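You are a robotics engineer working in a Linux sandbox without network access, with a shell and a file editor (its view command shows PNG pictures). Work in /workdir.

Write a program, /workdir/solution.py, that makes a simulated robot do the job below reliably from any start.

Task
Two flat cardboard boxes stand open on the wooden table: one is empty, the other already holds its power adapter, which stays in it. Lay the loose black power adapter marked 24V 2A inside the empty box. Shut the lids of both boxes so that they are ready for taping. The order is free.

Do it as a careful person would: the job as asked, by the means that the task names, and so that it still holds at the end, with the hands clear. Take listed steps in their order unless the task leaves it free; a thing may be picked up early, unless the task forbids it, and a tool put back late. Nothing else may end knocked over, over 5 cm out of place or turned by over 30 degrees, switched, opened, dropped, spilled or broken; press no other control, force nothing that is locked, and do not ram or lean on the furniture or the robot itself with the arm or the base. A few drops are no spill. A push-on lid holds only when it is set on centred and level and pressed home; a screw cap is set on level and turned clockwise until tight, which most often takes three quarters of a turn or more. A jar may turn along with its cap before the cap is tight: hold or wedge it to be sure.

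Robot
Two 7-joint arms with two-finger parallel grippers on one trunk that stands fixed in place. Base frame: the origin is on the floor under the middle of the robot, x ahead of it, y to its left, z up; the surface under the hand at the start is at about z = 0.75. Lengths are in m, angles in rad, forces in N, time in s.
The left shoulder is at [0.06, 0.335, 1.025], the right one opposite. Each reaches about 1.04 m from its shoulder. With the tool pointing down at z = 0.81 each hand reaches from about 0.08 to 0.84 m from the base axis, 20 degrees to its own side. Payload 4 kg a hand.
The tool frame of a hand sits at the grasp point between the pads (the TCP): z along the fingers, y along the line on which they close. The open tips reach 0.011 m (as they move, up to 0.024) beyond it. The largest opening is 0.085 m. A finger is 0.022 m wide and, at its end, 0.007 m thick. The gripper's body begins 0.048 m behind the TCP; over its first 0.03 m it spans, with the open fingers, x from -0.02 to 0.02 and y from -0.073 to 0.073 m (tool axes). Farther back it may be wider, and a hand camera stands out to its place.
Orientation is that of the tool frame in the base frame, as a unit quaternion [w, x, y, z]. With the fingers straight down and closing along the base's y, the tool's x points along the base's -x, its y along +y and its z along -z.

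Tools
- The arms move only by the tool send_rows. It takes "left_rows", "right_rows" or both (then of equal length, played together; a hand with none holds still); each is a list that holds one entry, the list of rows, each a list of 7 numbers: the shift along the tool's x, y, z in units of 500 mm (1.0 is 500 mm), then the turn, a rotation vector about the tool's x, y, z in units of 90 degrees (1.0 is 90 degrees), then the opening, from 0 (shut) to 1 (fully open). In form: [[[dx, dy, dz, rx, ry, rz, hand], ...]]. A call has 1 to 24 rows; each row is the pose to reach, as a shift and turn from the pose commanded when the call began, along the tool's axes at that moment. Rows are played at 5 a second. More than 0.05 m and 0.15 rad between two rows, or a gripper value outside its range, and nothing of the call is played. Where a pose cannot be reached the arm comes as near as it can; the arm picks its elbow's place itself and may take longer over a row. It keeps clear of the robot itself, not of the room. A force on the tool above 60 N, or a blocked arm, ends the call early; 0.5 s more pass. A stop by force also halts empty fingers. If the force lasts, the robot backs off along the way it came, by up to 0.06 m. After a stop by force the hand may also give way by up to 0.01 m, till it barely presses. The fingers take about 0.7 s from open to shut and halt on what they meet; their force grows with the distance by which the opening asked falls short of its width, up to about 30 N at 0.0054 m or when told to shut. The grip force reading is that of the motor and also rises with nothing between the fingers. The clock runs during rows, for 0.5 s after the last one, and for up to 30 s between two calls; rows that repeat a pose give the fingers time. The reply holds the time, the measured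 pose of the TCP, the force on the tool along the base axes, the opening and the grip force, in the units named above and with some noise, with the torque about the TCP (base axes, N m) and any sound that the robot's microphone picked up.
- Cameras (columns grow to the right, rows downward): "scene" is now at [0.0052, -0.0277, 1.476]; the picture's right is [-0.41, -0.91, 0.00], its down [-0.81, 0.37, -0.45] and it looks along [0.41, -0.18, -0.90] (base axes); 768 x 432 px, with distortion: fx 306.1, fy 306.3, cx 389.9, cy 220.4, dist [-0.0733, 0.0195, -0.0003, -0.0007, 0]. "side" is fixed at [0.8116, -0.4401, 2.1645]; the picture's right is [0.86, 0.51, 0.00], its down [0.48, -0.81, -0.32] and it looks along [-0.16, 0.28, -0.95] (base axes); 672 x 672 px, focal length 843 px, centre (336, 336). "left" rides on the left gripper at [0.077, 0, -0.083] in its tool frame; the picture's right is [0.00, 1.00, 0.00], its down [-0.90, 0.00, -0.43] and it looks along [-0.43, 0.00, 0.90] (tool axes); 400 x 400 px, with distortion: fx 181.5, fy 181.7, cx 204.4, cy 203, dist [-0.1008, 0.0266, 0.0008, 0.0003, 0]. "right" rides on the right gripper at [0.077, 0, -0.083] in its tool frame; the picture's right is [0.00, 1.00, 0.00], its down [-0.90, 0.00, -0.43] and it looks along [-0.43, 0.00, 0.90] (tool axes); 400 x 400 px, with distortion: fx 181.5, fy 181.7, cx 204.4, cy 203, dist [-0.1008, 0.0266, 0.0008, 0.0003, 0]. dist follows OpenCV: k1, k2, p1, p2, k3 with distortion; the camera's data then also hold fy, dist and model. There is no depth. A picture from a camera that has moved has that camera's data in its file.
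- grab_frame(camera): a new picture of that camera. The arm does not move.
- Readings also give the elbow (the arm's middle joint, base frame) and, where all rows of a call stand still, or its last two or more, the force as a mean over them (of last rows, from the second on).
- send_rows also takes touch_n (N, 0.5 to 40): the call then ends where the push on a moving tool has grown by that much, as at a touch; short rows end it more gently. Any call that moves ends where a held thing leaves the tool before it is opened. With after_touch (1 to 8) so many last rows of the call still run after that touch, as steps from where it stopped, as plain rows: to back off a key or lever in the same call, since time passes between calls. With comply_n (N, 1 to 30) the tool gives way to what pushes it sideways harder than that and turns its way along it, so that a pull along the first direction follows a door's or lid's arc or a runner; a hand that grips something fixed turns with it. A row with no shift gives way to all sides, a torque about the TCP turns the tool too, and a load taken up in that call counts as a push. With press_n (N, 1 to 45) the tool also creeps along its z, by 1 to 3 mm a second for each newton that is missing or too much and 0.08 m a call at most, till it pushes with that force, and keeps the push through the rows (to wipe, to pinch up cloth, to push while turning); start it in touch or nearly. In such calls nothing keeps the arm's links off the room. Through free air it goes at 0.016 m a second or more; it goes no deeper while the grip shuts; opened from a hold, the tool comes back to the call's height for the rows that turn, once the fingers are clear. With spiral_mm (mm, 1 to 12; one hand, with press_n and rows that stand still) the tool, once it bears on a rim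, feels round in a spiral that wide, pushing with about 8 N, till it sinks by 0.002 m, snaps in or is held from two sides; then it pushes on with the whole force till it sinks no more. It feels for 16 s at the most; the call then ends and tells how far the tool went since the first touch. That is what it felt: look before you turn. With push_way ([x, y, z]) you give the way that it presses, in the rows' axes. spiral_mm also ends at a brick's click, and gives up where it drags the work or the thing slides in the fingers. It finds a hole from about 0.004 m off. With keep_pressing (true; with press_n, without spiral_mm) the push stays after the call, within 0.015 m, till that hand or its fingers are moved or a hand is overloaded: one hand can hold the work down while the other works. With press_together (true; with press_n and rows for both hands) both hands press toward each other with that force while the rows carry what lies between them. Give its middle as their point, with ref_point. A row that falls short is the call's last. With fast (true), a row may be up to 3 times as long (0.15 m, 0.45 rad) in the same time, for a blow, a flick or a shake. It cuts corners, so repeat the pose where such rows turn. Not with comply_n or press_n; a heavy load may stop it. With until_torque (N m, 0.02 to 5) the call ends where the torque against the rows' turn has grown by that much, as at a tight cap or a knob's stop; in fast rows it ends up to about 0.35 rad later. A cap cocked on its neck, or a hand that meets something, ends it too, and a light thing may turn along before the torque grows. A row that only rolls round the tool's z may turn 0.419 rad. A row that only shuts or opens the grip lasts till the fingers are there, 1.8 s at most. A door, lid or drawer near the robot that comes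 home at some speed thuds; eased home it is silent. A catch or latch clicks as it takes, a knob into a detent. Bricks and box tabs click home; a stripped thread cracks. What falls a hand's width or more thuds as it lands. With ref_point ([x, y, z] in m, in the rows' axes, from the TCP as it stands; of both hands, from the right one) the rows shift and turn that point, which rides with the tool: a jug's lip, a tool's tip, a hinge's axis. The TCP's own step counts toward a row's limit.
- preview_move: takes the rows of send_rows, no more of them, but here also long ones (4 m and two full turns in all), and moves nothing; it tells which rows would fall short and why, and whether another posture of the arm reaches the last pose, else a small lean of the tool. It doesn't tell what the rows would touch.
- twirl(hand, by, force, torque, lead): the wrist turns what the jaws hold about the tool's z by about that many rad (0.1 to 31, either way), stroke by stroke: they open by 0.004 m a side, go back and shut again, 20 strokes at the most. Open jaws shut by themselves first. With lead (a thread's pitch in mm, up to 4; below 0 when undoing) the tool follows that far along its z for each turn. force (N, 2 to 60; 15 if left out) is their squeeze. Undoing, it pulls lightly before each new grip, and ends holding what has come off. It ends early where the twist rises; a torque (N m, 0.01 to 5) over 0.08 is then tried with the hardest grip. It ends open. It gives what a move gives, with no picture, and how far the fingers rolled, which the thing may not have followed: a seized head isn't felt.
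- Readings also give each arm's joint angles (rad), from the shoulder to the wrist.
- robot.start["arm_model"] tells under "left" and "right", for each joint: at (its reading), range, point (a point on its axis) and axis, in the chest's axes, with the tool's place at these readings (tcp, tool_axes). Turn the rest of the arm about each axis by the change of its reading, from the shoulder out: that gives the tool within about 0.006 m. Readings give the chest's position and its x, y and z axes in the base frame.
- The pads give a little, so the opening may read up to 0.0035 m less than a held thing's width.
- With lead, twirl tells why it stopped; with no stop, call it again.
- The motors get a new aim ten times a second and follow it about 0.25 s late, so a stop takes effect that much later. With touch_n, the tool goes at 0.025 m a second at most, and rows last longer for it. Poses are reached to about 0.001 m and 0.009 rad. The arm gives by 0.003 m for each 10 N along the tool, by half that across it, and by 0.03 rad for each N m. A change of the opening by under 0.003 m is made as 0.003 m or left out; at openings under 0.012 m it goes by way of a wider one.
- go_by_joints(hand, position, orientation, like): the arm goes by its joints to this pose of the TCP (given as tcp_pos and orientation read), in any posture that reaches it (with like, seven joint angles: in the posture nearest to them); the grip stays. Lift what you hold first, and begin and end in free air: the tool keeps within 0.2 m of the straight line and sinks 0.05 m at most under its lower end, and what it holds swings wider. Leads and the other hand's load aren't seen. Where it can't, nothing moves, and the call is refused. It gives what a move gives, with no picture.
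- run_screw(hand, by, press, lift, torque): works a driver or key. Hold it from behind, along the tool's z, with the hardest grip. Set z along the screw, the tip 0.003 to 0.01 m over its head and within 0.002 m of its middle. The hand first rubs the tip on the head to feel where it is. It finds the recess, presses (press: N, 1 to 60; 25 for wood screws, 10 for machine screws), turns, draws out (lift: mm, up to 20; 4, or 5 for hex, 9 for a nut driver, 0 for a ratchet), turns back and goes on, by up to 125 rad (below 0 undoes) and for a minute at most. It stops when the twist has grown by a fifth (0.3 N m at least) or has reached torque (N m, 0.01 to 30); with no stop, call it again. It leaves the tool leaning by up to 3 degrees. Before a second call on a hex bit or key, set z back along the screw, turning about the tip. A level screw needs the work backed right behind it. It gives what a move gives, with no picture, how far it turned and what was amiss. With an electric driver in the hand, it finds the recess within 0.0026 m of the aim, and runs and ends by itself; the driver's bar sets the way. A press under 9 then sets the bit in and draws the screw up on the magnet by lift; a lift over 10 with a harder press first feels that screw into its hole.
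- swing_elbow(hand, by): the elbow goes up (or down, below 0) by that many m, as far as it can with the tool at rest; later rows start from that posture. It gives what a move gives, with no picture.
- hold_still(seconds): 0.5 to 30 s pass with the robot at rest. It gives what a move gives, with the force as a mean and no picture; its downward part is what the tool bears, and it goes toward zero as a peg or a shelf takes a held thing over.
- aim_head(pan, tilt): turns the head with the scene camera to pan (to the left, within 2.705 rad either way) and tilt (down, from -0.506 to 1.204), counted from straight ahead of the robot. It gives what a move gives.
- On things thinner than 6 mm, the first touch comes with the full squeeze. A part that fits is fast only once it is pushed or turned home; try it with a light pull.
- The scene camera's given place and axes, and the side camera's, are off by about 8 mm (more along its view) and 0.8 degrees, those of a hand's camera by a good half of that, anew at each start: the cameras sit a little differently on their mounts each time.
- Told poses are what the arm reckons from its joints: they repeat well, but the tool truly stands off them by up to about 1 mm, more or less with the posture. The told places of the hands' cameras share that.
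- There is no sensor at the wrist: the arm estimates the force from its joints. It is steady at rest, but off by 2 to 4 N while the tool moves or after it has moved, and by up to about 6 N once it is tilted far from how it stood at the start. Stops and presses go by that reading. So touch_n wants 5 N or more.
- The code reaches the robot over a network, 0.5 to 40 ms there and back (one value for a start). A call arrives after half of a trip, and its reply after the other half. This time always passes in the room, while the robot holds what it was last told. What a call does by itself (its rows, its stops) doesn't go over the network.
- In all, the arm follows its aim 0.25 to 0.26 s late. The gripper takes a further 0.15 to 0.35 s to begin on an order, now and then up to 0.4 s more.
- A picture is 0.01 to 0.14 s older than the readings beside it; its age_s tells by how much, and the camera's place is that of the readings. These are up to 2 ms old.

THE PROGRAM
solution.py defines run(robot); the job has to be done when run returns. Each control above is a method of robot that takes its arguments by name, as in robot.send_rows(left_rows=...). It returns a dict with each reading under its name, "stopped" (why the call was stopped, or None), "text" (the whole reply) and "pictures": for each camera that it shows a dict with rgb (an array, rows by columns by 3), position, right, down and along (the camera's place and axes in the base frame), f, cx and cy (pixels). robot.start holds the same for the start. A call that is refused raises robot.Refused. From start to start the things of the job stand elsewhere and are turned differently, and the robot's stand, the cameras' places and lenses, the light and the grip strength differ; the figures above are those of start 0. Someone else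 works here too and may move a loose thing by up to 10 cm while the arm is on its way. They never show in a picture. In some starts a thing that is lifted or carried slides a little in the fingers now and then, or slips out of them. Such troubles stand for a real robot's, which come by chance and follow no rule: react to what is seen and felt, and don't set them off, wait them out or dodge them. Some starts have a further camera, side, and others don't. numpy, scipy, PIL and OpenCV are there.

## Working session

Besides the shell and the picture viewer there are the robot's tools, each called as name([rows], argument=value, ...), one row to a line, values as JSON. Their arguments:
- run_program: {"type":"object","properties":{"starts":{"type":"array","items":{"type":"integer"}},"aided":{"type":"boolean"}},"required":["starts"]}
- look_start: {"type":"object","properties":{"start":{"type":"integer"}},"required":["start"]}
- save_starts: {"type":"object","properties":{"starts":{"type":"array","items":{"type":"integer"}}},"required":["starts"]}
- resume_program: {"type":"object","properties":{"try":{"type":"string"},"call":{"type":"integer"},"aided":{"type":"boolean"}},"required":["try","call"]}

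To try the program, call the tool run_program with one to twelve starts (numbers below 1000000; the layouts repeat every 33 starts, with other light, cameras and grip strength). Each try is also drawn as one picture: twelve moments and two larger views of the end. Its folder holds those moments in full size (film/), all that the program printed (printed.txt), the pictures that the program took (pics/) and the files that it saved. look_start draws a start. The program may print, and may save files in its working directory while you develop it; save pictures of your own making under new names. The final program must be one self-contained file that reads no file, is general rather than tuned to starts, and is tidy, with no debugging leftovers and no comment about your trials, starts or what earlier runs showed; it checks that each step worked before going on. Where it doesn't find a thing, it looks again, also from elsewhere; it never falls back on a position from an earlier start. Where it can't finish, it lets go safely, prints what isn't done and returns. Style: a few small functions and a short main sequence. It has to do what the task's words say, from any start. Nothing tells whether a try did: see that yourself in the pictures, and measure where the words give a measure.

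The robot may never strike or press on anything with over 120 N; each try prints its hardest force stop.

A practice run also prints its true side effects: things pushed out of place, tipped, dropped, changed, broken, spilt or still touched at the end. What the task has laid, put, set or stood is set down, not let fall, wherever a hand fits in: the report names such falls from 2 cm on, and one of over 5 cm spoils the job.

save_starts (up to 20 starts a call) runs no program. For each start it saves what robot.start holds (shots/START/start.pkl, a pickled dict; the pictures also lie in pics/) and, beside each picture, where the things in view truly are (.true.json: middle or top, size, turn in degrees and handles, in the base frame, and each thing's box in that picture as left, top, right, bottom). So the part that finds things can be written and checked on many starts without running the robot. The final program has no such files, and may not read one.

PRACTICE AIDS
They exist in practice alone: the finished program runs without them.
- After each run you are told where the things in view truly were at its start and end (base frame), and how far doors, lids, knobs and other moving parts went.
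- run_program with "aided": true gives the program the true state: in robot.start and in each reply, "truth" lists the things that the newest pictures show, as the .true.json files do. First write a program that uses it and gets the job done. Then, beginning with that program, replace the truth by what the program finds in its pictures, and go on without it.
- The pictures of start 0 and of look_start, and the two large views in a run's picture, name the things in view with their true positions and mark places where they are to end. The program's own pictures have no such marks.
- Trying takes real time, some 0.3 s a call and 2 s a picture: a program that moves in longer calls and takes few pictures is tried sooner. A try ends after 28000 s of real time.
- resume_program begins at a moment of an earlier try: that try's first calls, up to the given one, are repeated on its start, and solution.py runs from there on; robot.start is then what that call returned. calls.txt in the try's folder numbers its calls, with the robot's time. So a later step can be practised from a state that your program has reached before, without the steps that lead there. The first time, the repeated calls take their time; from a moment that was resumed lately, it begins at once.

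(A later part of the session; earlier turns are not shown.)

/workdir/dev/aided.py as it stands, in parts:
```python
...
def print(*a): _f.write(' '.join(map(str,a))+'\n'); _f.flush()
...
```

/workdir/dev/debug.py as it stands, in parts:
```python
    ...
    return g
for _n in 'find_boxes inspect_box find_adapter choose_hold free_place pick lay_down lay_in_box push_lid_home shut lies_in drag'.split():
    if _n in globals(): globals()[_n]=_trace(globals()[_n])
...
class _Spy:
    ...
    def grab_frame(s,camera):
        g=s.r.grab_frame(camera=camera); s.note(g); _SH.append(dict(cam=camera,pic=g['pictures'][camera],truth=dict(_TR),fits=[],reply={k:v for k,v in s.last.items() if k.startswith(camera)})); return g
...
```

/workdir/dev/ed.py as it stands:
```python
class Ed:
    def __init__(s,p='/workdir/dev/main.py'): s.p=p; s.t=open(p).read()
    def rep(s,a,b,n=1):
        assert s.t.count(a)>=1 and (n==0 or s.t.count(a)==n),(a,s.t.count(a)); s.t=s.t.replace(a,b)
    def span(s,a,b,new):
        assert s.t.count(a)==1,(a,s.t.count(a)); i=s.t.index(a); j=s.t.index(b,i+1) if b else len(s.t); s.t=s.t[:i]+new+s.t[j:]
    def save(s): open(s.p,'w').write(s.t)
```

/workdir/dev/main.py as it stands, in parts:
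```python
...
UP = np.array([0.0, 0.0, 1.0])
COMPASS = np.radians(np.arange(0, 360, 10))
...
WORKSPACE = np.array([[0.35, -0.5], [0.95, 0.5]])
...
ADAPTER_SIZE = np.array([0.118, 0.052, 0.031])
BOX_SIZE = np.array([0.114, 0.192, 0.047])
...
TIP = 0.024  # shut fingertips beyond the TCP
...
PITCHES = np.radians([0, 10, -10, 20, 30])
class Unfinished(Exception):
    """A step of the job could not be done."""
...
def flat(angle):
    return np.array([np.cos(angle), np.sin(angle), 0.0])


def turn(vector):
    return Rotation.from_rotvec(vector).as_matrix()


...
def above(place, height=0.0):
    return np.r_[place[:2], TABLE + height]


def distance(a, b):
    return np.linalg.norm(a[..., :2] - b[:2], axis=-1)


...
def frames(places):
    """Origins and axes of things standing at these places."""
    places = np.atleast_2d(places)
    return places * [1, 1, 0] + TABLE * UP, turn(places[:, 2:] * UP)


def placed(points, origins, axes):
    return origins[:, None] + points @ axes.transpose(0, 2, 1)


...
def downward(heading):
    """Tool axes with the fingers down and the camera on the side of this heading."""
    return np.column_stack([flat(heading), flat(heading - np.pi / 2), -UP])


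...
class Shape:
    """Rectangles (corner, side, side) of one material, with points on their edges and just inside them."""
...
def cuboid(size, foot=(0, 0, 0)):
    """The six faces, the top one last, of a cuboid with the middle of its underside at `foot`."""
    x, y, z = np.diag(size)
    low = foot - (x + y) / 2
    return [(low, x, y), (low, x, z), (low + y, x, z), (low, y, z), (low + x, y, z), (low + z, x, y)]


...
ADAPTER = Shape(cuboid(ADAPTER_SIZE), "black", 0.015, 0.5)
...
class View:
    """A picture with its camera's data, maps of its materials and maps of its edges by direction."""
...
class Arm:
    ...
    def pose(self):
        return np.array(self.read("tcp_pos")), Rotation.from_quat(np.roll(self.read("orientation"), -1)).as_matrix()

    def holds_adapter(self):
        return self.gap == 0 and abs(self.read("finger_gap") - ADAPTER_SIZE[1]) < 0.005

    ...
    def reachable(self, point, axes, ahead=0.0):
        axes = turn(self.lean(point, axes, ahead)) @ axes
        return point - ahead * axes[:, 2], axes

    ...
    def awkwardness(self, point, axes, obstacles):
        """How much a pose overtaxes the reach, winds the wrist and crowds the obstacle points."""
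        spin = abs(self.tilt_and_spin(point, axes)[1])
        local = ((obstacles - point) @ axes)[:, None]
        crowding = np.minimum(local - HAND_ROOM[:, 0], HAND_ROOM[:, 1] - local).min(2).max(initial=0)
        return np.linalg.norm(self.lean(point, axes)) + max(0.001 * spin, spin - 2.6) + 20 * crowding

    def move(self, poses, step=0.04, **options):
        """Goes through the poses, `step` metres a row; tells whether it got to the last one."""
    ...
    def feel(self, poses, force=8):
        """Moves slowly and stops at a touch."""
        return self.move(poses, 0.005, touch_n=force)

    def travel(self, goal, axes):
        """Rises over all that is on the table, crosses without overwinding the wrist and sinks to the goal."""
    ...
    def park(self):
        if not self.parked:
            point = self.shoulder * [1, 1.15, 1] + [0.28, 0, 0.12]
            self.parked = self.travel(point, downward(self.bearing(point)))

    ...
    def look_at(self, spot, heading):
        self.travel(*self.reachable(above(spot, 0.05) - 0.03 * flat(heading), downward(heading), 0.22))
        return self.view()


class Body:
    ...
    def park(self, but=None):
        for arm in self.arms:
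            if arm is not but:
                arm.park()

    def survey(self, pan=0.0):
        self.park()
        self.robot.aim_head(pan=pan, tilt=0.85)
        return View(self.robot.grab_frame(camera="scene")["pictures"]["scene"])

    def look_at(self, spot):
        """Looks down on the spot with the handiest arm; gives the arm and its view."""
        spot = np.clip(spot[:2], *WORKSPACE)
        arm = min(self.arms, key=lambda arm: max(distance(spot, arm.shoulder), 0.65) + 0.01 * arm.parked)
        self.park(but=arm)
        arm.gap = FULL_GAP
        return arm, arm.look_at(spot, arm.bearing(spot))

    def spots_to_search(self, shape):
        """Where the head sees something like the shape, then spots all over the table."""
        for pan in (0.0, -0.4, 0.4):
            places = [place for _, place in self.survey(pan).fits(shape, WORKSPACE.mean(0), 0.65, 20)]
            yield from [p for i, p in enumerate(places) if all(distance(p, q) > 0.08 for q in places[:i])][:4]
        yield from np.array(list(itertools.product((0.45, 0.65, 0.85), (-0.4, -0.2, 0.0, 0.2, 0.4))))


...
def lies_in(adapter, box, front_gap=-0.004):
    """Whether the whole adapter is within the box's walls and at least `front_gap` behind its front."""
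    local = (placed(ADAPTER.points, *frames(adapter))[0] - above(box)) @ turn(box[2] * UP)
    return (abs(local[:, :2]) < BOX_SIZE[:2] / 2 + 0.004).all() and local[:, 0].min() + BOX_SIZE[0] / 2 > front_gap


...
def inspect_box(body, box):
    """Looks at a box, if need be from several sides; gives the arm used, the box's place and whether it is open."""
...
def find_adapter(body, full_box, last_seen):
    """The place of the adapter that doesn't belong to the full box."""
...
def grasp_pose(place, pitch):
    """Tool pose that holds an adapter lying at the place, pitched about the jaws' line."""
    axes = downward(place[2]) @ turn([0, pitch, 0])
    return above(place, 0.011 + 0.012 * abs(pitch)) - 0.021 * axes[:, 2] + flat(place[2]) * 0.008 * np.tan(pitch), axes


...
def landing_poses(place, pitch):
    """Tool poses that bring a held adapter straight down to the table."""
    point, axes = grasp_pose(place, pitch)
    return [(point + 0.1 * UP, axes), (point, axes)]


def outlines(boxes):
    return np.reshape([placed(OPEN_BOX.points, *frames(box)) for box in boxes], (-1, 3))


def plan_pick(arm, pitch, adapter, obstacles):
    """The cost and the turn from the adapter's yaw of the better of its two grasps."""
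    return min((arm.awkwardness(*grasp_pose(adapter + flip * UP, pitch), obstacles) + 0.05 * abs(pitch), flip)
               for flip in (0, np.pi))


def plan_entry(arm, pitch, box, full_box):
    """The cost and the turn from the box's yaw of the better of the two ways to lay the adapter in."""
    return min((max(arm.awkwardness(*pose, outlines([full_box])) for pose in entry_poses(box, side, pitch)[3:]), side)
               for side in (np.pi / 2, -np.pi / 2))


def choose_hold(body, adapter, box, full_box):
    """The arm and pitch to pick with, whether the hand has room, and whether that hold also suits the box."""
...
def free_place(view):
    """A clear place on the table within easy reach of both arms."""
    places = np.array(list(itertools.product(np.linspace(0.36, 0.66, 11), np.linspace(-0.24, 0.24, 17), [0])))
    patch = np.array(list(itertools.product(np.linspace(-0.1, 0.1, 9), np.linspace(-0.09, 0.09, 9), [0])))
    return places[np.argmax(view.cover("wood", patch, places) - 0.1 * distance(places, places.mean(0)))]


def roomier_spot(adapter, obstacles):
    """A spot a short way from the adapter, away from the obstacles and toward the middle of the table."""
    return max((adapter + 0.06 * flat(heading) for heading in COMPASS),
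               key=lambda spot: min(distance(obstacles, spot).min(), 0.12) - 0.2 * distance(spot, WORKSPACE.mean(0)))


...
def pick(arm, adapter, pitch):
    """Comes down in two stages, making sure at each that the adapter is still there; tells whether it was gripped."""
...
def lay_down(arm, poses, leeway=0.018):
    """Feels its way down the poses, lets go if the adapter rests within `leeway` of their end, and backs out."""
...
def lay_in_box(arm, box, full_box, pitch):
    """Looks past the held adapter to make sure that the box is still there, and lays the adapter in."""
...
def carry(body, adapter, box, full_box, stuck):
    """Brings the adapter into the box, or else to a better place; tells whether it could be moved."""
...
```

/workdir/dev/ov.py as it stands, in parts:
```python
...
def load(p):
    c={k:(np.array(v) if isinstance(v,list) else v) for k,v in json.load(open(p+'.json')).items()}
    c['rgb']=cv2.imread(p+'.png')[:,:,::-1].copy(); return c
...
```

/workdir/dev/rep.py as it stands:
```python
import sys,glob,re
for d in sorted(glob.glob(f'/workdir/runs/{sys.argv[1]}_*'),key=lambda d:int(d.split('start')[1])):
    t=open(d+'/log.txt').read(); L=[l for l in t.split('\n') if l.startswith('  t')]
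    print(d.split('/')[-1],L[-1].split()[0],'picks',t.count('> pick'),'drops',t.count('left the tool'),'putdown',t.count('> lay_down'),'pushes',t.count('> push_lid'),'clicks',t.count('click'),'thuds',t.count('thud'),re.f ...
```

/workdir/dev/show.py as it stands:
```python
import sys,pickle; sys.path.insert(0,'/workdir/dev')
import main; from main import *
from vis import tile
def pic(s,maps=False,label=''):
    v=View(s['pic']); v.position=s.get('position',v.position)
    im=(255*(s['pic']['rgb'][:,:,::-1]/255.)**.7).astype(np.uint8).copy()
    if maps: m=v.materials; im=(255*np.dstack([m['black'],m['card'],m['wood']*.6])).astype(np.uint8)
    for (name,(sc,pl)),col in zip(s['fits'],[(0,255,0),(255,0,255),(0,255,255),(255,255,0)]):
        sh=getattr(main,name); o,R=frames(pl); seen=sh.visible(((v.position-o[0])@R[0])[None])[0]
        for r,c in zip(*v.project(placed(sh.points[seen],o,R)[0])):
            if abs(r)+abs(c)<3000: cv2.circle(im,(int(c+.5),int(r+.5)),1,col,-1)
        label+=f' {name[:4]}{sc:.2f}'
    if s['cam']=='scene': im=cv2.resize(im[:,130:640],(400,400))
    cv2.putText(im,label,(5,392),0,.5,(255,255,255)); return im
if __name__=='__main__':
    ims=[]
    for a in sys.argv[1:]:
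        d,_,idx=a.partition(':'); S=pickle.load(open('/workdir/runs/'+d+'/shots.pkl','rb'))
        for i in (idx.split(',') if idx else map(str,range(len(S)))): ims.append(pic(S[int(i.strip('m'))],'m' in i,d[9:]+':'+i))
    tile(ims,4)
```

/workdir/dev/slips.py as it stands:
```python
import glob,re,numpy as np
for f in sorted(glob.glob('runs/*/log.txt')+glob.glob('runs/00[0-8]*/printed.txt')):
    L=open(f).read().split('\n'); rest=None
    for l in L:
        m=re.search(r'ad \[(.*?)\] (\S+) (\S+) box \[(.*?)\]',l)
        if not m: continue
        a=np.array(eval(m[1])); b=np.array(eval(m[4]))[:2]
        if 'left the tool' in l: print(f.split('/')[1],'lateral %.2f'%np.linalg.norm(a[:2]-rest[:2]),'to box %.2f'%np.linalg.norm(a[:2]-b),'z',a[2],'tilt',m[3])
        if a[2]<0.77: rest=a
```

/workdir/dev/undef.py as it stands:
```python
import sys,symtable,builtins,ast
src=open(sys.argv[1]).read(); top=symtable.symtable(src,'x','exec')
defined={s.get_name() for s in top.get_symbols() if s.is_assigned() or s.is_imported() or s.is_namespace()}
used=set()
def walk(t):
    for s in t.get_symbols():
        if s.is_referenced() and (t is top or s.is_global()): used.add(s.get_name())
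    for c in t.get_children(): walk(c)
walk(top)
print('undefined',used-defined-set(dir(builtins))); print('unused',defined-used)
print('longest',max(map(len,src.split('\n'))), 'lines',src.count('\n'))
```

run_program(starts=[16], aided=true)

```text
start 16: the program ran to its end; ended at 138 s after 54 calls; force stops 0; side effects: none; picture: runs/026_start16/film.png
truly, at the start (base frame, m): twenty-four volt two amp power adapter middle [0.58, -0.071, 0.765], turned 78.0 degrees; twenty-four volt two amp adapter box top [0.737, 0.051, 0.753], turned -97.0 degrees; twenty-four volt two amp adapter box lid middle [0.729, -0.009, 0.857], turned to 95.0 degrees (shut 0.0, open 170.0); gashed adapter box lid middle [0.883, 0.135, 0.857], turned to 95.0 degrees (shut 0.0, open 170.0); packing tape roll middle [0.55, 0.411, 0.81], turned -89.0 degrees
truly, at the end (base frame, m): twenty-four volt two amp power adapter middle [0.737, 0.054, 0.768], turned -7.0 degrees; twenty-four volt two amp adapter box top [0.737, 0.051, 0.753], turned -97.0 degrees; twenty-four volt two amp adapter box lid middle [0.738, 0.055, 0.798], turned to -0.0 degrees (shut 0.0, open 170.0); gashed adapter box lid middle [0.886, 0.199, 0.798], turned to -0.0 degrees (shut 0.0, open 170.0); packing tape roll middle [0.55, 0.411, 0.81], turned -89.0 degrees
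truly, parts that move: twenty-four volt two amp adapter box lid turns from 0 (shut) to 170 (open) degrees: 95 at the start, -0 to 95 on the way, -0 at the end; gashed adapter box lid turns from 0 (shut) to 170 (open) degrees: 95 at the start, -0 to 95 on the way, -0 at the end; flat adapter box lid turns from 0 (shut) to 170 (open) degrees: -0 at the start, -0 to -0 on the way, -0 at the end; long box lid turns from 0 (shut) to 170 (open) degrees: -0 at the start, -0 to -0 on the way, -0 at the end; small carton back long flap turns from 0 (shut) to 170 (open) degrees: 0 at the start, 0 to 0 on the way, 0 at the end; small flat box lid turns from 0 (shut) to 170 (open) degrees: -0 at the start, -0 to -0 on the way, -0 at the end; small carton front long flap turns from 0 (shut) to 170 (open) degrees: -0 at the start, -0 to -0 on the way, -0 at the end
```

```bash
cd /workdir && cp dev/main.py solution.py; python dev/rep.py 026 | cut -c1-80; python dev/slips.py | grep -E '^02[56]'
```

```text
026_start16 t138.1 picks 1 drops 0 putdown 2 pushes 2 clicks 2 thuds 0 ['(left,0
025_start16 lateral 0.01 to box 0.20 z 0.765 tilt 0
025_start16 lateral 0.00 to box 0.19 z 0.765 tilt 0
025_start16 lateral 0.00 to box 0.22 z 0.765 tilt 0
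025_start16 lateral 0.01 to box 0.23 z 0.765 tilt 0
025_start39 lateral 0.10 to box 0.16 z 0.765 tilt 0
025_start46 lateral 0.00 to box 0.22 z 0.765 tilt 0
025_start46 lateral 0.00 to box 0.22 z 0.765 tilt 0
025_start46 lateral 0.01 to box 0.22 z 0.765 tilt 0
```

```bash
cd /workdir && grep -E ' 18[0-9]\.' runs/025_start16/calls.txt; cat dev/main.py dev/debug.py > solution.py
```

```text
70 181.2 s send_rows
71 183.9 s send_rows
72 187.6 s send_rows
73 187.6 s grab_frame
```

```bash
cd /workdir && cat > dev/h4.py <<'E'

# harness for resume_program: rebuild a full start
_run4=run
def run(robot):
    st=dict(robot.hold_still(seconds=0.5)); st['pictures']={c:robot.grab_frame(camera=c)['pictures'][c] for c in ('left','right')}
    robot.start=st; _run4(robot)
E
cat dev/main.py dev/debug.py dev/h4.py > solution.py
```

```text
(no output)
```

resume_program(try="025_start16", call=72, aided=true)

```text
start 16: the program ran to its end; ended at 315 s after 54 calls; force stops 0; side effects: none; picture: runs/027_start16/film.png
truly, at the start (base frame, m): twenty-four volt two amp power adapter middle [0.58, -0.071, 0.765], turned 78.0 degrees; twenty-four volt two amp adapter box top [0.737, 0.051, 0.753], turned -97.0 degrees; twenty-four volt two amp adapter box lid middle [0.729, -0.009, 0.857], turned to 95.0 degrees (shut 0.0, open 170.0); gashed adapter box lid middle [0.883, 0.135, 0.857], turned to 95.0 degrees (shut 0.0, open 170.0); packing tape roll middle [0.55, 0.411, 0.81], turned -89.0 degrees
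truly, at the end (base frame, m): twenty-four volt two amp power adapter middle [0.737, 0.054, 0.768], turned 173.0 degrees; twenty-four volt two amp adapter box top [0.737, 0.051, 0.753], turned -97.0 degrees; twenty-four volt two amp adapter box lid middle [0.738, 0.055, 0.798], turned to -0.0 degrees (shut 0.0, open 170.0); gashed adapter box lid middle [0.886, 0.199, 0.798], turned to -0.0 degrees (shut 0.0, open 170.0); packing tape roll middle [0.55, 0.411, 0.81], turned -89.0 degrees
truly, parts that move: twenty-four volt two amp adapter box lid turns from 0 (shut) to 170 (open) degrees: 95 at the start, -0 to 95 on the way, -0 at the end; gashed adapter box lid turns from 0 (shut) to 170 (open) degrees: 95 at the start, -0 to 95 on the way, -0 at the end; flat adapter box lid turns from 0 (shut) to 170 (open) degrees: -0 at the start, -0 to -0 on the way, -0 at the end; long box lid turns from 0 (shut) to 170 (open) degrees: -0 at the start, -0 to -0 on the way, -0 at the end; small carton back long flap turns from 0 (shut) to 170 (open) degrees: 0 at the start, 0 to 0 on the way, 0 at the end; small flat box lid turns from 0 (shut) to 170 (open) degrees: -0 at the start, -0 to -0 on the way, -0 at the end; small carton front long flap turns from 0 (shut) to 170 (open) degrees: -0 at the start, -0 to -0 on the way, -0 at the end
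```

```bash
cd /workdir && cp dev/main.py dev/main_v2.py && cat > /tmp/e.py <<'E'
import sys; sys.path.insert(0,'dev')
from ed import Ed
e=Ed()
e.rep('OPEN_PADS = Shape(','ADAPTER_ON_EDGE = Shape(cuboid(ADAPTER_SIZE[[0, 2, 1]]), "black", 0.015, 0.5)\nOPEN_PADS = Shape(')
e.span('def lies_in(','def find_boxes','''def box_offsets(adapter, box):
    """The adapter's edge points, counted from the box's middle toward its hinge and along it."""
    return ((placed(ADAPTER.points, *frames(adapter))[0] - above(box)) @ turn(box[2] * UP))[:, :2]


def is_packed(adapter, box):
    """Whether the whole adapter is within the box's walls and leaves room for the tuck flap."""
    offsets = box_offsets(adapter, box)
    return (abs(offsets) < BOX_SIZE[:2] / 2 + 0.004).all() and offsets[:, 0].min() > 0.012 - BOX_SIZE[0] / 2


def is_over(adapter, box):
    return (abs(box_offsets(adapter, box).mean(0)) < BOX_SIZE[:2] / 2).all()


''')
e.span('def find_adapter(','# ---------------------------------------------------------------- packing','''def find_adapter(body, full_box, last_seen=()):
    """The place of the adapter that doesn't belong to the full box, and whether it stands on edge."""
    for spot in itertools.chain(last_seen, body.spots_to_search(ADAPTER)):
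        if distance(spot, full_box) > 0.06:
            view = body.look_at(spot)[1]
            fits = [(match, place, shape is ADAPTER_ON_EDGE)
                    for shape, radius in ((ADAPTER, 0.2), (ADAPTER_ON_EDGE, 0.06))
                    for match, place in view.fits(shape, spot, radius, 8)
                    if match > shape.least_match and distance(place, full_box) > 0.06]
            if fits:
                return max(fits, key=lambda fit: fit[0])[1:]
    raise Unfinished("the loose adapter was not found")


''')
e.span('def roomier_spot(','def pick(','''def drag_goal(adapter, on_edge, box, obstacles):
    """Where to drag the adapter: over onto its face, to the middle of the box that it is in, or into the open."""
    if is_over(adapter, box) and not on_edge:
        return box
    headings = adapter[2] + np.radians([90, -90]) if on_edge else COMPASS
    return max((adapter + 0.06 * flat(heading) for heading in headings),
               key=lambda spot: min(distance(obstacles, spot).min(), 0.12) - 0.2 * distance(spot, WORKSPACE.mean(0)))


def drag(arm, adapter, on_edge, box, full_box):
    """Presses the shut fingertips on an adapter that can't be gripped and draws it to a better place."""
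    obstacles, top = outlines([box, full_box]), above(adapter, ADAPTER_SIZE[1 if on_edge else 2])
    shift = above(drag_goal(adapter, on_edge, box, obstacles)) - above(adapter)
    poses = [arm.reachable(top, turn(tilt * flat(side)) @ downward(heading), TIP)
             for tilt, side, heading in itertools.product((0.2, 0.4), COMPASS[::3], COMPASS[::2])]
    point, axes = min(poses, key=lambda pose: arm.awkwardness(*pose, obstacles) + 0.02 * pose[1][2, 2])
    arm.gap = 0
    if arm.travel(*arm.reachable(point + 0.05 * UP, axes)) and not arm.feel([(point - 0.015 * UP, axes)]):
        arm.move([arm.pose()] * 4 + [(arm.pose()[0] + shift, axes)], 0.004, press_n=10)


''')
e.span('def carry(','# ---------------------------------------------------------------- shutting','''def carry(body, arm, pitch, direct, adapter, box, full_box):
    """Brings the adapter into the box, or else to where it can be held better; tells whether it was gripped."""
    rest = adapter if direct else free_place(body.survey())
    try:
        gripped = pick(arm, adapter, pitch)
        if direct and arm.holds_adapter():
            lay_in_box(arm, box, full_box, pitch)
        return gripped
    finally:
        lay_down(arm, landing_poses(rest, pitch))
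        if arm.holds_adapter():
            lay_down(arm, landing_poses(free_place(body.survey()), pitch), leeway=np.inf)


def pack(body, box, full_box):
    """Moves the loose adapter until it is seen lying in the box; gives the box's place."""
    adapter, on_edge = find_adapter(body, full_box)
    stuck = False
    for _ in range(16):
        arm, pitch, adapter, has_room, direct = choose_hold(body, adapter, box, full_box)
        body.park(but=arm)
        missed = False
        if on_edge or stuck or not has_room or is_over(adapter, box):
            drag(arm, adapter, on_edge, box, full_box)
        else:
            missed = not carry(body, arm, pitch, direct, adapter, box, full_box)
        before, hand = adapter, arm.pose()[0]
        box = inspect_box(body, box)[1]
        adapter, on_edge = find_adapter(body, full_box, [hand, before])
        if is_packed(adapter, box) and not on_edge:
            return box
        stuck = missed and distance(adapter, before) < 0.008
    raise Unfinished("the adapter could not be laid in the box")


''')
e.span('def choose_hold(','def free_place','''def choose_hold(body, adapter, box, full_box):
    """The arm, pitch and place to grip, whether the hand has room there, and whether that hold also suits the box."""
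    holds = list(itertools.product(body.arms, PITCHES, (adapter, adapter + np.pi * UP)))
    picking = np.array([arm.awkwardness(*grasp_pose(place, pitch), outlines([box, full_box])) + 0.05 * abs(pitch)
                        for arm, pitch, place in holds])
    laying = np.array([plan_entry(arm, pitch, box, full_box)[0] for arm, pitch, _ in holds])
    direct = (picking + laying).min() < picking.min() + laying.min() + 0.08
    return *holds[np.argmin(picking + laying if direct else picking)], picking.min() < 0.08, direct


''')
e.span('def plan_pick(','def plan_entry','')
e.save()
E
python /tmp/e.py && python dev/undef.py dev/main.py
cat > dev/edge.py <<'E'
import sys,glob,pickle; sys.path.insert(0,'dev')
from main import *
from multiprocessing import Pool
N='twenty-four volt two amp '
def one(d):
    out=[]; S=pickle.load(open(d+'/shots.pkl','rb')); full=np.array(S[-1]['truth']['gashed adapter box']['centre'])
    for i,s in enumerate(S):
        c=s['cam']
        if c=='scene' or s['reply'][c+'_tcp_pos'][2]<0.95 or s['reply'][c+'_finger_gap']<0.08: continue
        v=View(s['pic']); v.position=s.get('position',v.position); a=s['truth'][N+'power adapter']
        R=Rotation.from_quat(np.roll(s['reply'][c+'_orientation'],-1)).as_matrix(); spot=np.array(s['reply'][c+'_tcp_pos'])+0.22*R[:,2]+0.03*R[:,0]
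        f=[x for x in v.fits(ADAPTER_ON_EDGE,spot,0.06,8) if distance(x[1],full)>0.06]
        if f:
            g=v.fits(ADAPTER,f[0][1],0.05,3); out.append((a['tilt']==90,round(float(f[0][0]),2),round(float(g[0][0]),2) if g else None,round(distance(f[0][1],np.array(a['centre']))*1000),d.split('start')[1]+':%d'%i))
    return out
with Pool(2) as p: R=sorted(sum(p.map(one,glob.glob('runs/02[45]_*')),[]),key=lambda r:r[:2])
print(len(R)); print('on edge',[r[1:] for r in R if r[0] and r[3]<30]); print('flat',[r[1:] for r in R if not r[0] and r[3]<40][-5:]); print('elsewhere',[r[1:] for r in sorted(R,key=lambda r:r[1]) if r[3]>=40][-4:])
E
OMP_NUM_THREADS=1 python dev/edge.py; for s in 5 76; do grep -B1 '####' runs/025_start$s/log.txt | head -1 | cut -c1-12; done; grep -E ' (5|6)[0-9]\.' runs/025_start5/calls.txt | tr '\n' ';'; echo; grep -E ' (5|6)[0-9]\.' runs/025_start76/calls.txt | tr '\n' ';'
sed -i 's/lies_in drag/is_packed drag/' dev/debug.py; cat dev/main.py dev/debug.py dev/h4.py > solution.py
```

```text
undefined set()
unused {'run'}
longest 130 lines 648
160
on edge [(0.79, 0.24, 0, '76:14'), (0.82, 0.16, 2, '76:9')]
flat [(0.59, 0.84, 9, '208:4'), (0.6, 0.85, 10, '16:19'), (0.6, 0.83, 11, '115:4'), (0.62, 0.86, 11, '10:4'), (0.63, 0.85, 11, '16:4')]
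elsewhere [(0.16, 0.78, 347, '239:12'), (0.16, 0.76, 451, '76:15'), (0.17, 0.76, 565, '39:2'), (0.17, 0.78, 446, '76:37')]
  t75.9 r [ 
  t59.3 r [ 
23 52.1 s send_rows;24 52.1 s grab_frame;25 54.3 s send_rows;26 59.2 s send_rows;27 59.3 s grab_frame;28 64.2 s send_rows;29 64.2 s grab_frame;30 66.9 s send_rows;31 69.5 s send_rows;
21 50.3 s send_rows;22 52.9 s send_rows;23 55.2 s send_rows;24 56.9 s send_rows;25 56.9 s grab_frame;26 59.3 s send_rows;27 62.8 s send_rows;28 66.9 s send_rows;29 66.9 s grab_frame;30 69.2 s send_rows;31 69.2 s grab_frame;
```

resume_program(try="025_start76", call=28, aided=true)

```text
start 76: the program ran to its end; ended at 231 s after 85 calls; force stops 0; side effects: spare adapter was dropped, not set down; picture: runs/028_start76/film.png
truly, at the start (base frame, m): twenty-four volt two amp power adapter middle [0.658, -0.211, 0.765], turned 144.0 degrees; twenty-four volt two amp adapter box top [0.661, 0.017, 0.753], turned 82.0 degrees; twenty-four volt two amp adapter box lid middle [0.67, 0.077, 0.857], turned to 95.0 degrees (shut 0.0, open 170.0); gashed adapter box lid middle [0.883, 0.035, 0.857], turned to 95.0 degrees (shut 0.0, open 170.0); packing tape roll middle [0.55, 0.311, 0.81], turned -89.0 degrees
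truly, at the end (base frame, m): twenty-four volt two amp power adapter middle [0.552, -0.102, 0.776], turned 145.0 degrees; twenty-four volt two amp adapter box top [0.661, 0.018, 0.753], turned 82.0 degrees; twenty-four volt two amp adapter box lid middle [0.67, 0.077, 0.857], turned to 94.9 degrees (shut 0.0, open 170.0); gashed adapter box lid middle [0.886, 0.099, 0.798], turned to -0.0 degrees (shut 0.0, open 170.0); free end of the full spare tape roll middle [0.374, 0.739, 0.984], turned to 0.0 degrees (shut -10.0, open 178.0); packing tape roll middle [0.55, 0.311, 0.81], turned -89.0 degrees; full spare tape roll middle [0.36, 0.8, 0.984], turned -90.0 degrees
truly, parts that move: twenty-four volt two amp adapter box lid turns from 0 (shut) to 170 (open) degrees: 95 at the start, 94.9 to 95 on the way, 94.9 at the end; gashed adapter box lid turns from 0 (shut) to 170 (open) degrees: 95 at the start, -0 to 95 on the way, -0 at the end; free end of the full spare tape roll turns from -10 (shut) to 178 (open) degrees: 0 at the start, 0 to 0 on the way, 0 at the end; flat adapter box lid turns from 0 (shut) to 170 (open) degrees: -0 at the start, -0 to -0 on the way, -0 at the end; long box lid turns from 0 (shut) to 170 (open) degrees: -0 at the start, -0 to -0 on the way, -0 at the end; small carton left end flap turns from 0 (shut) to 170 (open) degrees: 0 at the start, 0 to 0 on the way, 0 at the end; small carton back long flap turns from 0 (shut) to 170 (open) degrees: 0 at the start, 0 to 0 on the way, 0 at the end; small flat box lid turns from 0 (shut) to 170 (open) degrees: -0 at the start, -0 to -0 on the way, -0 at the end
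Not done: packing and shutting the empty box (the loose adapter was not found).
```

resume_program(try="025_start5", call=37, aided=true)

```text
start 5: the program ran to its end; ended at 238 s after 82 calls; force stops 0; side effects: spare adapter was dropped, not set down; picture: runs/029_start5/film.png
truly, at the start (base frame, m): twenty-four volt two amp power adapter middle [0.455, -0.204, 0.765], turned -151.0 degrees; twenty-four volt two amp adapter box top [0.49, -0.007, 0.753], turned 164.0 degrees; twenty-four volt two amp adapter box lid middle [0.432, 0.01, 0.857], turned to 95.0 degrees (shut 0.0, open 170.0); gashed adapter box lid middle [0.883, 0.035, 0.857], turned to 95.0 degrees (shut 0.0, open 170.0); packing tape roll middle [0.549, 0.311, 0.81], turned -89.0 degrees; twenty-four volt two amp adapter box middle [0.49, -0.007, 0.774], turned 164.0 degrees
truly, at the end (base frame, m): twenty-four volt two amp power adapter middle [0.588, -0.162, 0.776], turned -108.0 degrees; twenty-four volt two amp adapter box top [0.49, -0.007, 0.753], turned 164.0 degrees; twenty-four volt two amp adapter box lid middle [0.432, 0.01, 0.857], turned to 95.0 degrees (shut 0.0, open 170.0); gashed adapter box lid middle [0.886, 0.099, 0.798], turned to -0.0 degrees (shut 0.0, open 170.0); free end of the full spare tape roll middle [0.374, 0.74, 0.984], turned to 0.0 degrees (shut -10.0, open 178.0); packing tape roll middle [0.549, 0.311, 0.81], turned -89.0 degrees; full spare tape roll middle [0.36, 0.8, 0.984], turned -90.0 degrees
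truly, parts that move: twenty-four volt two amp adapter box lid turns from 0 (shut) to 170 (open) degrees: 95 at the start, 95 to 95 on the way, 95 at the end; gashed adapter box lid turns from 0 (shut) to 170 (open) degrees: 95 at the start, -0 to 95 on the way, -0 at the end; flat adapter box lid turns from 0 (shut) to 170 (open) degrees: -0 at the start, -0 to -0 on the way, -0 at the end; long box lid turns from 0 (shut) to 170 (open) degrees: -0 at the start, -0 to -0 on the way, -0 at the end; small flat box lid turns from 0 (shut) to 170 (open) degrees: -0 at the start, -0 to -0 on the way, -0 at the end; small carton back long flap turns from 0 (shut) to 170 (open) degrees: 0 at the start, 0 to 0 on the way, 0 at the end; small carton front long flap turns from 0 (shut) to 170 (open) degrees: -0 at the start, -0 to -0 on the way, -0 at the end; free end of the full spare tape roll turns from -10 (shut) to 178 (open) degrees: 0 at the start, 0 to 0 on the way, 0 at the end
Not done: packing and shutting the empty box (the loose adapter was not found).
```

```bash
cd /workdir && cp dev/main.py solution.py; for d in runs/028_* runs/029_*; do grep -B2 '< drag' $d/log.txt | grep '^  t' | sed -E 's/q7.*gap/gap/; s/box \[.*lids//; s/STOP stopped//' | cut -c1-110; done
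```

```text
(no output)
```

```bash
cd /workdir && cat > /tmp/e.py <<'E'
import sys; sys.path.insert(0,'dev')
from ed import Ed
e=Ed()
e.span('    def spots_to_search(','        yield from np.array(list','''    def spots_to_search(self, *shapes):
        """Where the head sees something like one of the shapes, then spots all over the table."""
        for pan in (0.0, -0.4, 0.4):
            view = self.survey(pan)
            for shape in shapes:
                spots = [place for _, place in view.fits(shape, WORKSPACE.mean(0), 0.65, 20)]
                yield from [p for i, p in enumerate(spots) if all(distance(p, q) > 0.08 for q in spots[:i])][:4]
''')
e.span('    for spot in itertools.chain(last_seen','            if fits:','''    shapes = ADAPTER, ADAPTER_ON_EDGE
    for spot in itertools.chain(last_seen, body.spots_to_search(*shapes)):
        if distance(spot, full_box) > 0.06:
            view = body.look_at(spot)[1]
            fits = [(match, place, shape is ADAPTER_ON_EDGE)
                    for shape in shapes for match, place in view.fits(shape, spot, 0.2, 8)
                    if match > shape.least_match and distance(place, full_box) > 0.06]
''')
e.save()
E
python /tmp/e.py && python dev/undef.py dev/main.py; sed -i 's/spot,0.06,8/spot,0.2,8/; s/^print(len(R));/print(len(R),"closest",sorted((round(r[2]-r[1],2),)+r[1:] for r in R if not r[0] and r[1]>0.4 and r[2])[:5]);/' dev/edge.py; OMP_NUM_THREADS=1 python dev/edge.py; cat dev/main.py dev/debug.py dev/h4.py > solution.py
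```

```text
undefined set()
unused {'run'}
longest 130 lines 650
242 closest [(0.05, 0.57, 0.62, 6, '13:8'), (0.07, 0.54, 0.61, 6, '46:20'), (0.1, 0.58, 0.68, 4, '208:6'), (0.11, 0.57, 0.68, 9, '10:8'), (0.11, 0.58, 0.69, 9, '39:8')]
on edge [(0.51, 0.1, 2, '5:12'), (0.57, 0.29, 3, '76:8'), (0.57, 0.35, 1, '76:29'), (0.59, -0.03, 1, '76:23'), (0.61, 0.0, 2, '76:24'), (0.65, 0.07, 3, '76:10'), (0.66, 0.01, 2, '76:28'), (0.79, 0.24, 0, '76:14'), (0.82, 0.16, 2, '76:9')]
flat [(0.59, 0.84, 9, '208:4'), (0.6, 0.85, 10, '16:19'), (0.6, 0.83, 11, '115:4'), (0.62, 0.86, 11, '10:4'), (0.63, 0.85, 11, '16:4')]
elsewhere [(0.4, 0.49, 682, '5:23'), (0.41, 0.44, 609, '76:20'), (0.42, 0.44, 462, '76:17'), (0.42, 0.49, 686, '5:17')]
```

resume_program(try="025_start76", call=28, aided=true)

```text
start 76: the program ran to its end; ended at 652 s after 199 calls; force stops 0; side effects: none; picture: runs/030_start76/film.png
truly, at the start (base frame, m): twenty-four volt two amp power adapter middle [0.658, -0.211, 0.765], turned 144.0 degrees; twenty-four volt two amp adapter box top [0.661, 0.017, 0.753], turned 82.0 degrees; twenty-four volt two amp adapter box lid middle [0.67, 0.077, 0.857], turned to 95.0 degrees (shut 0.0, open 170.0); gashed adapter box lid middle [0.883, 0.035, 0.857], turned to 95.0 degrees (shut 0.0, open 170.0); packing tape roll middle [0.55, 0.311, 0.81], turned -89.0 degrees
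truly, at the end (base frame, m): twenty-four volt two amp power adapter middle [0.501, -0.173, 0.776], turned 135.0 degrees; twenty-four volt two amp adapter box top [0.661, 0.018, 0.753], turned 82.0 degrees; twenty-four volt two amp adapter box lid middle [0.67, 0.077, 0.857], turned to 94.9 degrees (shut 0.0, open 170.0); gashed adapter box lid middle [0.886, 0.099, 0.798], turned to -0.0 degrees (shut 0.0, open 170.0); packing tape roll middle [0.55, 0.311, 0.81], turned -89.0 degrees
truly, parts that move: twenty-four volt two amp adapter box lid turns from 0 (shut) to 170 (open) degrees: 95 at the start, 94.9 to 95 on the way, 94.9 at the end; gashed adapter box lid turns from 0 (shut) to 170 (open) degrees: 95 at the start, -0 to 95 on the way, -0 at the end; flat adapter box lid turns from 0 (shut) to 170 (open) degrees: -0 at the start, -0 to -0 on the way, -0 at the end; long box lid turns from 0 (shut) to 170 (open) degrees: -0 at the start, -0 to -0 on the way, -0 at the end; small carton left end flap turns from 0 (shut) to 170 (open) degrees: 0 at the start, 0 to 0 on the way, 0 at the end; small carton back long flap turns from 0 (shut) to 170 (open) degrees: 0 at the start, 0 to 0 on the way, 0 at the end; small flat box lid turns from 0 (shut) to 170 (open) degrees: -0 at the start, -0 to -0 on the way, -0 at the end; small carton front long flap turns from 0 (shut) to 170 (open) degrees: -0 at the start, -0 to -0 on the way, -0 at the end
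Not done: packing and shutting the empty box (the adapter could not be laid in the box).
```

resume_program(try="025_start5", call=37, aided=true)

```text
start 5: the program ran to its end; ended at 302 s after 115 calls; force stops 0; side effects: spare adapter was dropped, not set down; picture: runs/031_start5/film.png
truly, at the start (base frame, m): twenty-four volt two amp power adapter middle [0.455, -0.204, 0.765], turned -151.0 degrees; twenty-four volt two amp adapter box top [0.49, -0.007, 0.753], turned 164.0 degrees; twenty-four volt two amp adapter box lid middle [0.432, 0.01, 0.857], turned to 95.0 degrees (shut 0.0, open 170.0); gashed adapter box lid middle [0.883, 0.035, 0.857], turned to 95.0 degrees (shut 0.0, open 170.0); packing tape roll middle [0.549, 0.311, 0.81], turned -89.0 degrees; twenty-four volt two amp adapter box middle [0.49, -0.007, 0.774], turned 164.0 degrees
truly, at the end (base frame, m): twenty-four volt two amp power adapter middle [0.588, -0.162, 0.776], turned -108.0 degrees; twenty-four volt two amp adapter box top [0.49, -0.007, 0.753], turned 164.0 degrees; twenty-four volt two amp adapter box lid middle [0.432, 0.01, 0.857], turned to 95.0 degrees (shut 0.0, open 170.0); gashed adapter box lid middle [0.886, 0.099, 0.798], turned to -0.0 degrees (shut 0.0, open 170.0); free end of the full spare tape roll middle [0.374, 0.74, 0.984], turned to 0.0 degrees (shut -10.0, open 178.0); packing tape roll middle [0.549, 0.311, 0.81], turned -89.0 degrees; full spare tape roll middle [0.36, 0.8, 0.984], turned -90.0 degrees
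truly, parts that move: twenty-four volt two amp adapter box lid turns from 0 (shut) to 170 (open) degrees: 95 at the start, 95 to 95 on the way, 95 at the end; gashed adapter box lid turns from 0 (shut) to 170 (open) degrees: 95 at the start, -0 to 95 on the way, -0 at the end; free end of the full spare tape roll turns from -10 (shut) to 178 (open) degrees: 0 at the start, 0 to 0 on the way, 0 at the end; flat adapter box lid turns from 0 (shut) to 170 (open) degrees: -0 at the start, -0 to -0 on the way, -0 at the end; long box lid turns from 0 (shut) to 170 (open) degrees: -0 at the start, -0 to -0 on the way, -0 at the end; small carton back long flap turns from 0 (shut) to 170 (open) degrees: 0 at the start, 0 to 0 on the way, 0 at the end; small flat box lid turns from 0 (shut) to 170 (open) degrees: -0 at the start, -0 to -0 on the way, -0 at the end; small carton front long flap turns from 0 (shut) to 170 (open) degrees: -0 at the start, -0 to -0 on the way, -0 at the end
Not done: packing and shutting the empty box (the loose adapter was not found).
```

```bash
cd /workdir && cp dev/main.py solution.py; for d in runs/030_* runs/031_*; do grep -B2 '< drag' $d/log.txt | grep '^  t' | sed -E 's/q7.*gap/gap/; s/box \[.*lids//; s/STOP stopped//' | cut -c1-110; done
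```

```text
  t131.8 l [ 0.556 -0.103  0.827] gap 0.0 8 | ad [0.552, -0.102, 0.776] 145.0 90  94.9 95.0   in row 12 (left 
  t136.3 l [ 0.522 -0.152  0.827] gap 0.0  | ad [0.517, -0.15, 0.776] 142.0 90  94.9 95.0  
  t157.6 r [ 0.519 -0.153  0.827] gap 0.0 8 | ad [0.517, -0.15, 0.776] 142.0 90  94.9 95.0   in row 13 (right 
  t162.1 r [ 0.484 -0.197  0.826] gap 0.0  | ad [0.482, -0.196, 0.776] 151.0 90  94.9 95.0  
  t193.6 l [ 0.482 -0.2    0.827] gap 0.0 8 | ad [0.48, -0.199, 0.776] 151.0 90  94.9 95.0   in row 13 (left h
  t198.1 l [ 0.512 -0.149  0.827] gap 0.0  | ad [0.511, -0.149, 0.776] 145.0 90  94.9 95.0  
  t225.2 l [ 0.512 -0.149  0.827] gap 0.0 8 | ad [0.511, -0.146, 0.776] 145.0 90  94.9 95.0   in row 13 (left 
  t229.5 l [ 0.476 -0.198  0.828] gap 0.0  | ad [0.485, -0.183, 0.78] 141.0 119  94.9 95.0  
  t256.4 l [ 0.501 -0.17   0.827] gap 0.0 8 | ad [0.499, -0.168, 0.776] 141.0 90  94.9 95.0   in row 13 (left 
  t260.9 l [ 0.539 -0.124  0.827] gap 0.0  | ad [0.536, -0.123, 0.776] 143.0 90  94.9 95.0  
  t288.0 l [ 0.54  -0.124  0.827] gap 0.0 8 | ad [0.537, -0.124, 0.776] 143.0 90  94.9 95.0   in row 13 (left 
  t292.3 l [ 0.504 -0.172  0.827] gap 0.0  | ad [0.501, -0.171, 0.776] 141.0 90  94.9 95.0  
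  t319.4 l [ 0.503 -0.172  0.827] gap 0.0 8 | ad [0.501, -0.171, 0.776] 141.0 90  94.9 95.0   in row 13 (left 
  t323.9 l [ 0.539 -0.129  0.827] gap 0.0  | ad [0.537, -0.128, 0.776] 141.0 90  94.9 95.0  
  t351.1 l [ 0.542 -0.125  0.827] gap 0.0 8 | ad [0.537, -0.125, 0.776] 141.0 90  94.9 95.0   in row 13 (left 
  t355.6 l [ 0.505 -0.17   0.827] gap 0.0  | ad [0.501, -0.17, 0.776] 140.0 90  94.9 95.0  
  t382.8 l [ 0.503 -0.172  0.827] gap 0.0 8 | ad [0.5, -0.17, 0.776] 141.0 90  94.9 95.0   in row 13 (left han
  t387.3 l [ 0.54  -0.128  0.827] gap 0.0  | ad [0.536, -0.128, 0.776] 141.0 90  94.9 95.0  
  t414.4 l [ 0.541 -0.128  0.827] gap 0.0 8 | ad [0.537, -0.127, 0.776] 142.0 90  94.9 95.0   in row 13 (left 
  t418.8 l [ 0.506 -0.173  0.827] gap 0.0  | ad [0.502, -0.172, 0.776] 142.0 90  94.9 95.0  
  t445.1 l [ 0.502 -0.174  0.827] gap 0.0 8 | ad [0.501, -0.173, 0.776] 142.0 90  94.9 95.0   in row 12 (left 
  t449.5 l [ 0.54  -0.128  0.827] gap 0.0  | ad [0.538, -0.127, 0.776] 139.0 90  94.9 95.0  
  t476.6 l [ 0.543 -0.128  0.827] gap 0.0 8 | ad [0.54, -0.128, 0.776] 139.0 90  94.9 95.0   in row 13 (left h
  t480.9 l [ 0.504 -0.171  0.827] gap 0.0  | ad [0.501, -0.171, 0.776] 138.0 90  94.9 95.0  
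  t508.5 l [ 0.5   -0.173  0.827] gap 0.0 8 | ad [0.5, -0.172, 0.776] 138.0 90  94.9 95.0   in row 12 (left ha
  t513.0 l [ 0.541 -0.13   0.827] gap 0.0  | ad [0.54, -0.128, 0.776] 134.0 90  94.9 95.0  
  t540.2 l [ 0.543 -0.13   0.827] gap 0.0 8 | ad [0.54, -0.128, 0.776] 134.0 90  94.9 95.0   in row 13 (left h
  t544.7 l [ 0.502 -0.17   0.827] gap 0.0  | ad [0.499, -0.168, 0.776] 134.0 90  94.9 95.0  
  t573.1 l [ 0.501 -0.171  0.827] gap 0.0 8 | ad [0.498, -0.169, 0.776] 134.0 90  94.9 95.0   in row 13 (left 
  t577.6 l [ 0.544 -0.131  0.827] gap 0.0  | ad [0.541, -0.129, 0.776] 139.0 90  94.9 95.0  
  t604.4 l [ 0.544 -0.13   0.827] gap 0.0 8 | ad [0.541, -0.129, 0.776] 139.0 90  94.9 95.0   in row 13 (left 
  t608.9 l [ 0.504 -0.176  0.827] gap 0.0  | ad [0.501, -0.174, 0.776] 135.0 90  94.9 95.0  
```

```bash
cd /workdir && sed -n '/> find_adapter/,$p' runs/031_start5/log.txt | grep 'fit .* ADAPTER' | head -10 | cut -c1-100; python - <<'E'
import pickle,numpy as np
S=pickle.load(open('/workdir/runs/031_start5/shots.pkl','rb'))
print([(i,round(float(np.linalg.norm(np.array(s['reply'][s['cam']+'_tcp_pos'][:2])-[0.588,-0.162])),2)) for i,s in enumerate(S) if s['cam']!='scene' and np.linalg.norm(np.array(s['reply'][s['cam']+'_tcp_pos'][:2])-[0.588,-0.162])<0.1])
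E
```

```text
   fit 3 ADAPTER ((0.571,[ 0.595 -0.153  4.434]),(0.571,[ 0.595 -0.153  1.293]))
   fit 4 ADAPTER ()
   fit 4 ADAPTER_ON_EDGE ()
   fit 5 ADAPTER ((0.500,[0.167 0.396 1.552]),(0.500,[0.167 0.396 4.694]))
   fit 5 ADAPTER_ON_EDGE ((0.456,[0.045 0.579 2.629]),(0.456,[0.045 0.579 5.771]))
   fit 7 ADAPTER ((0.500,[0.168 0.396 4.701]),(0.500,[0.168 0.396 1.559]))
   fit 7 ADAPTER_ON_EDGE ((0.470,[0.046 0.577 5.76 ]),(0.470,[0.046 0.577 2.618]))
   fit 8 ADAPTER ((0.494,[0.168 0.396 1.552]),(0.494,[0.168 0.396 4.694]))
   fit 8 ADAPTER_ON_EDGE ((0.440,[0.053 0.571 2.618]),(0.440,[0.053 0.571 5.76 ]))
   fit 9 ADAPTER ((0.587,[0.889 0.105 3.198]),(0.587,[0.889 0.105 3.198]))
[(4, 0.02), (10, 0.02), (12, 0.03), (16, 0.02), (18, 0.02), (21, 0.03), (23, 0.03), (31, 0.06)]
```

```bash
cd /workdir && python dev/show.py 031_start5:4,4m
```

```text
(no output)
```

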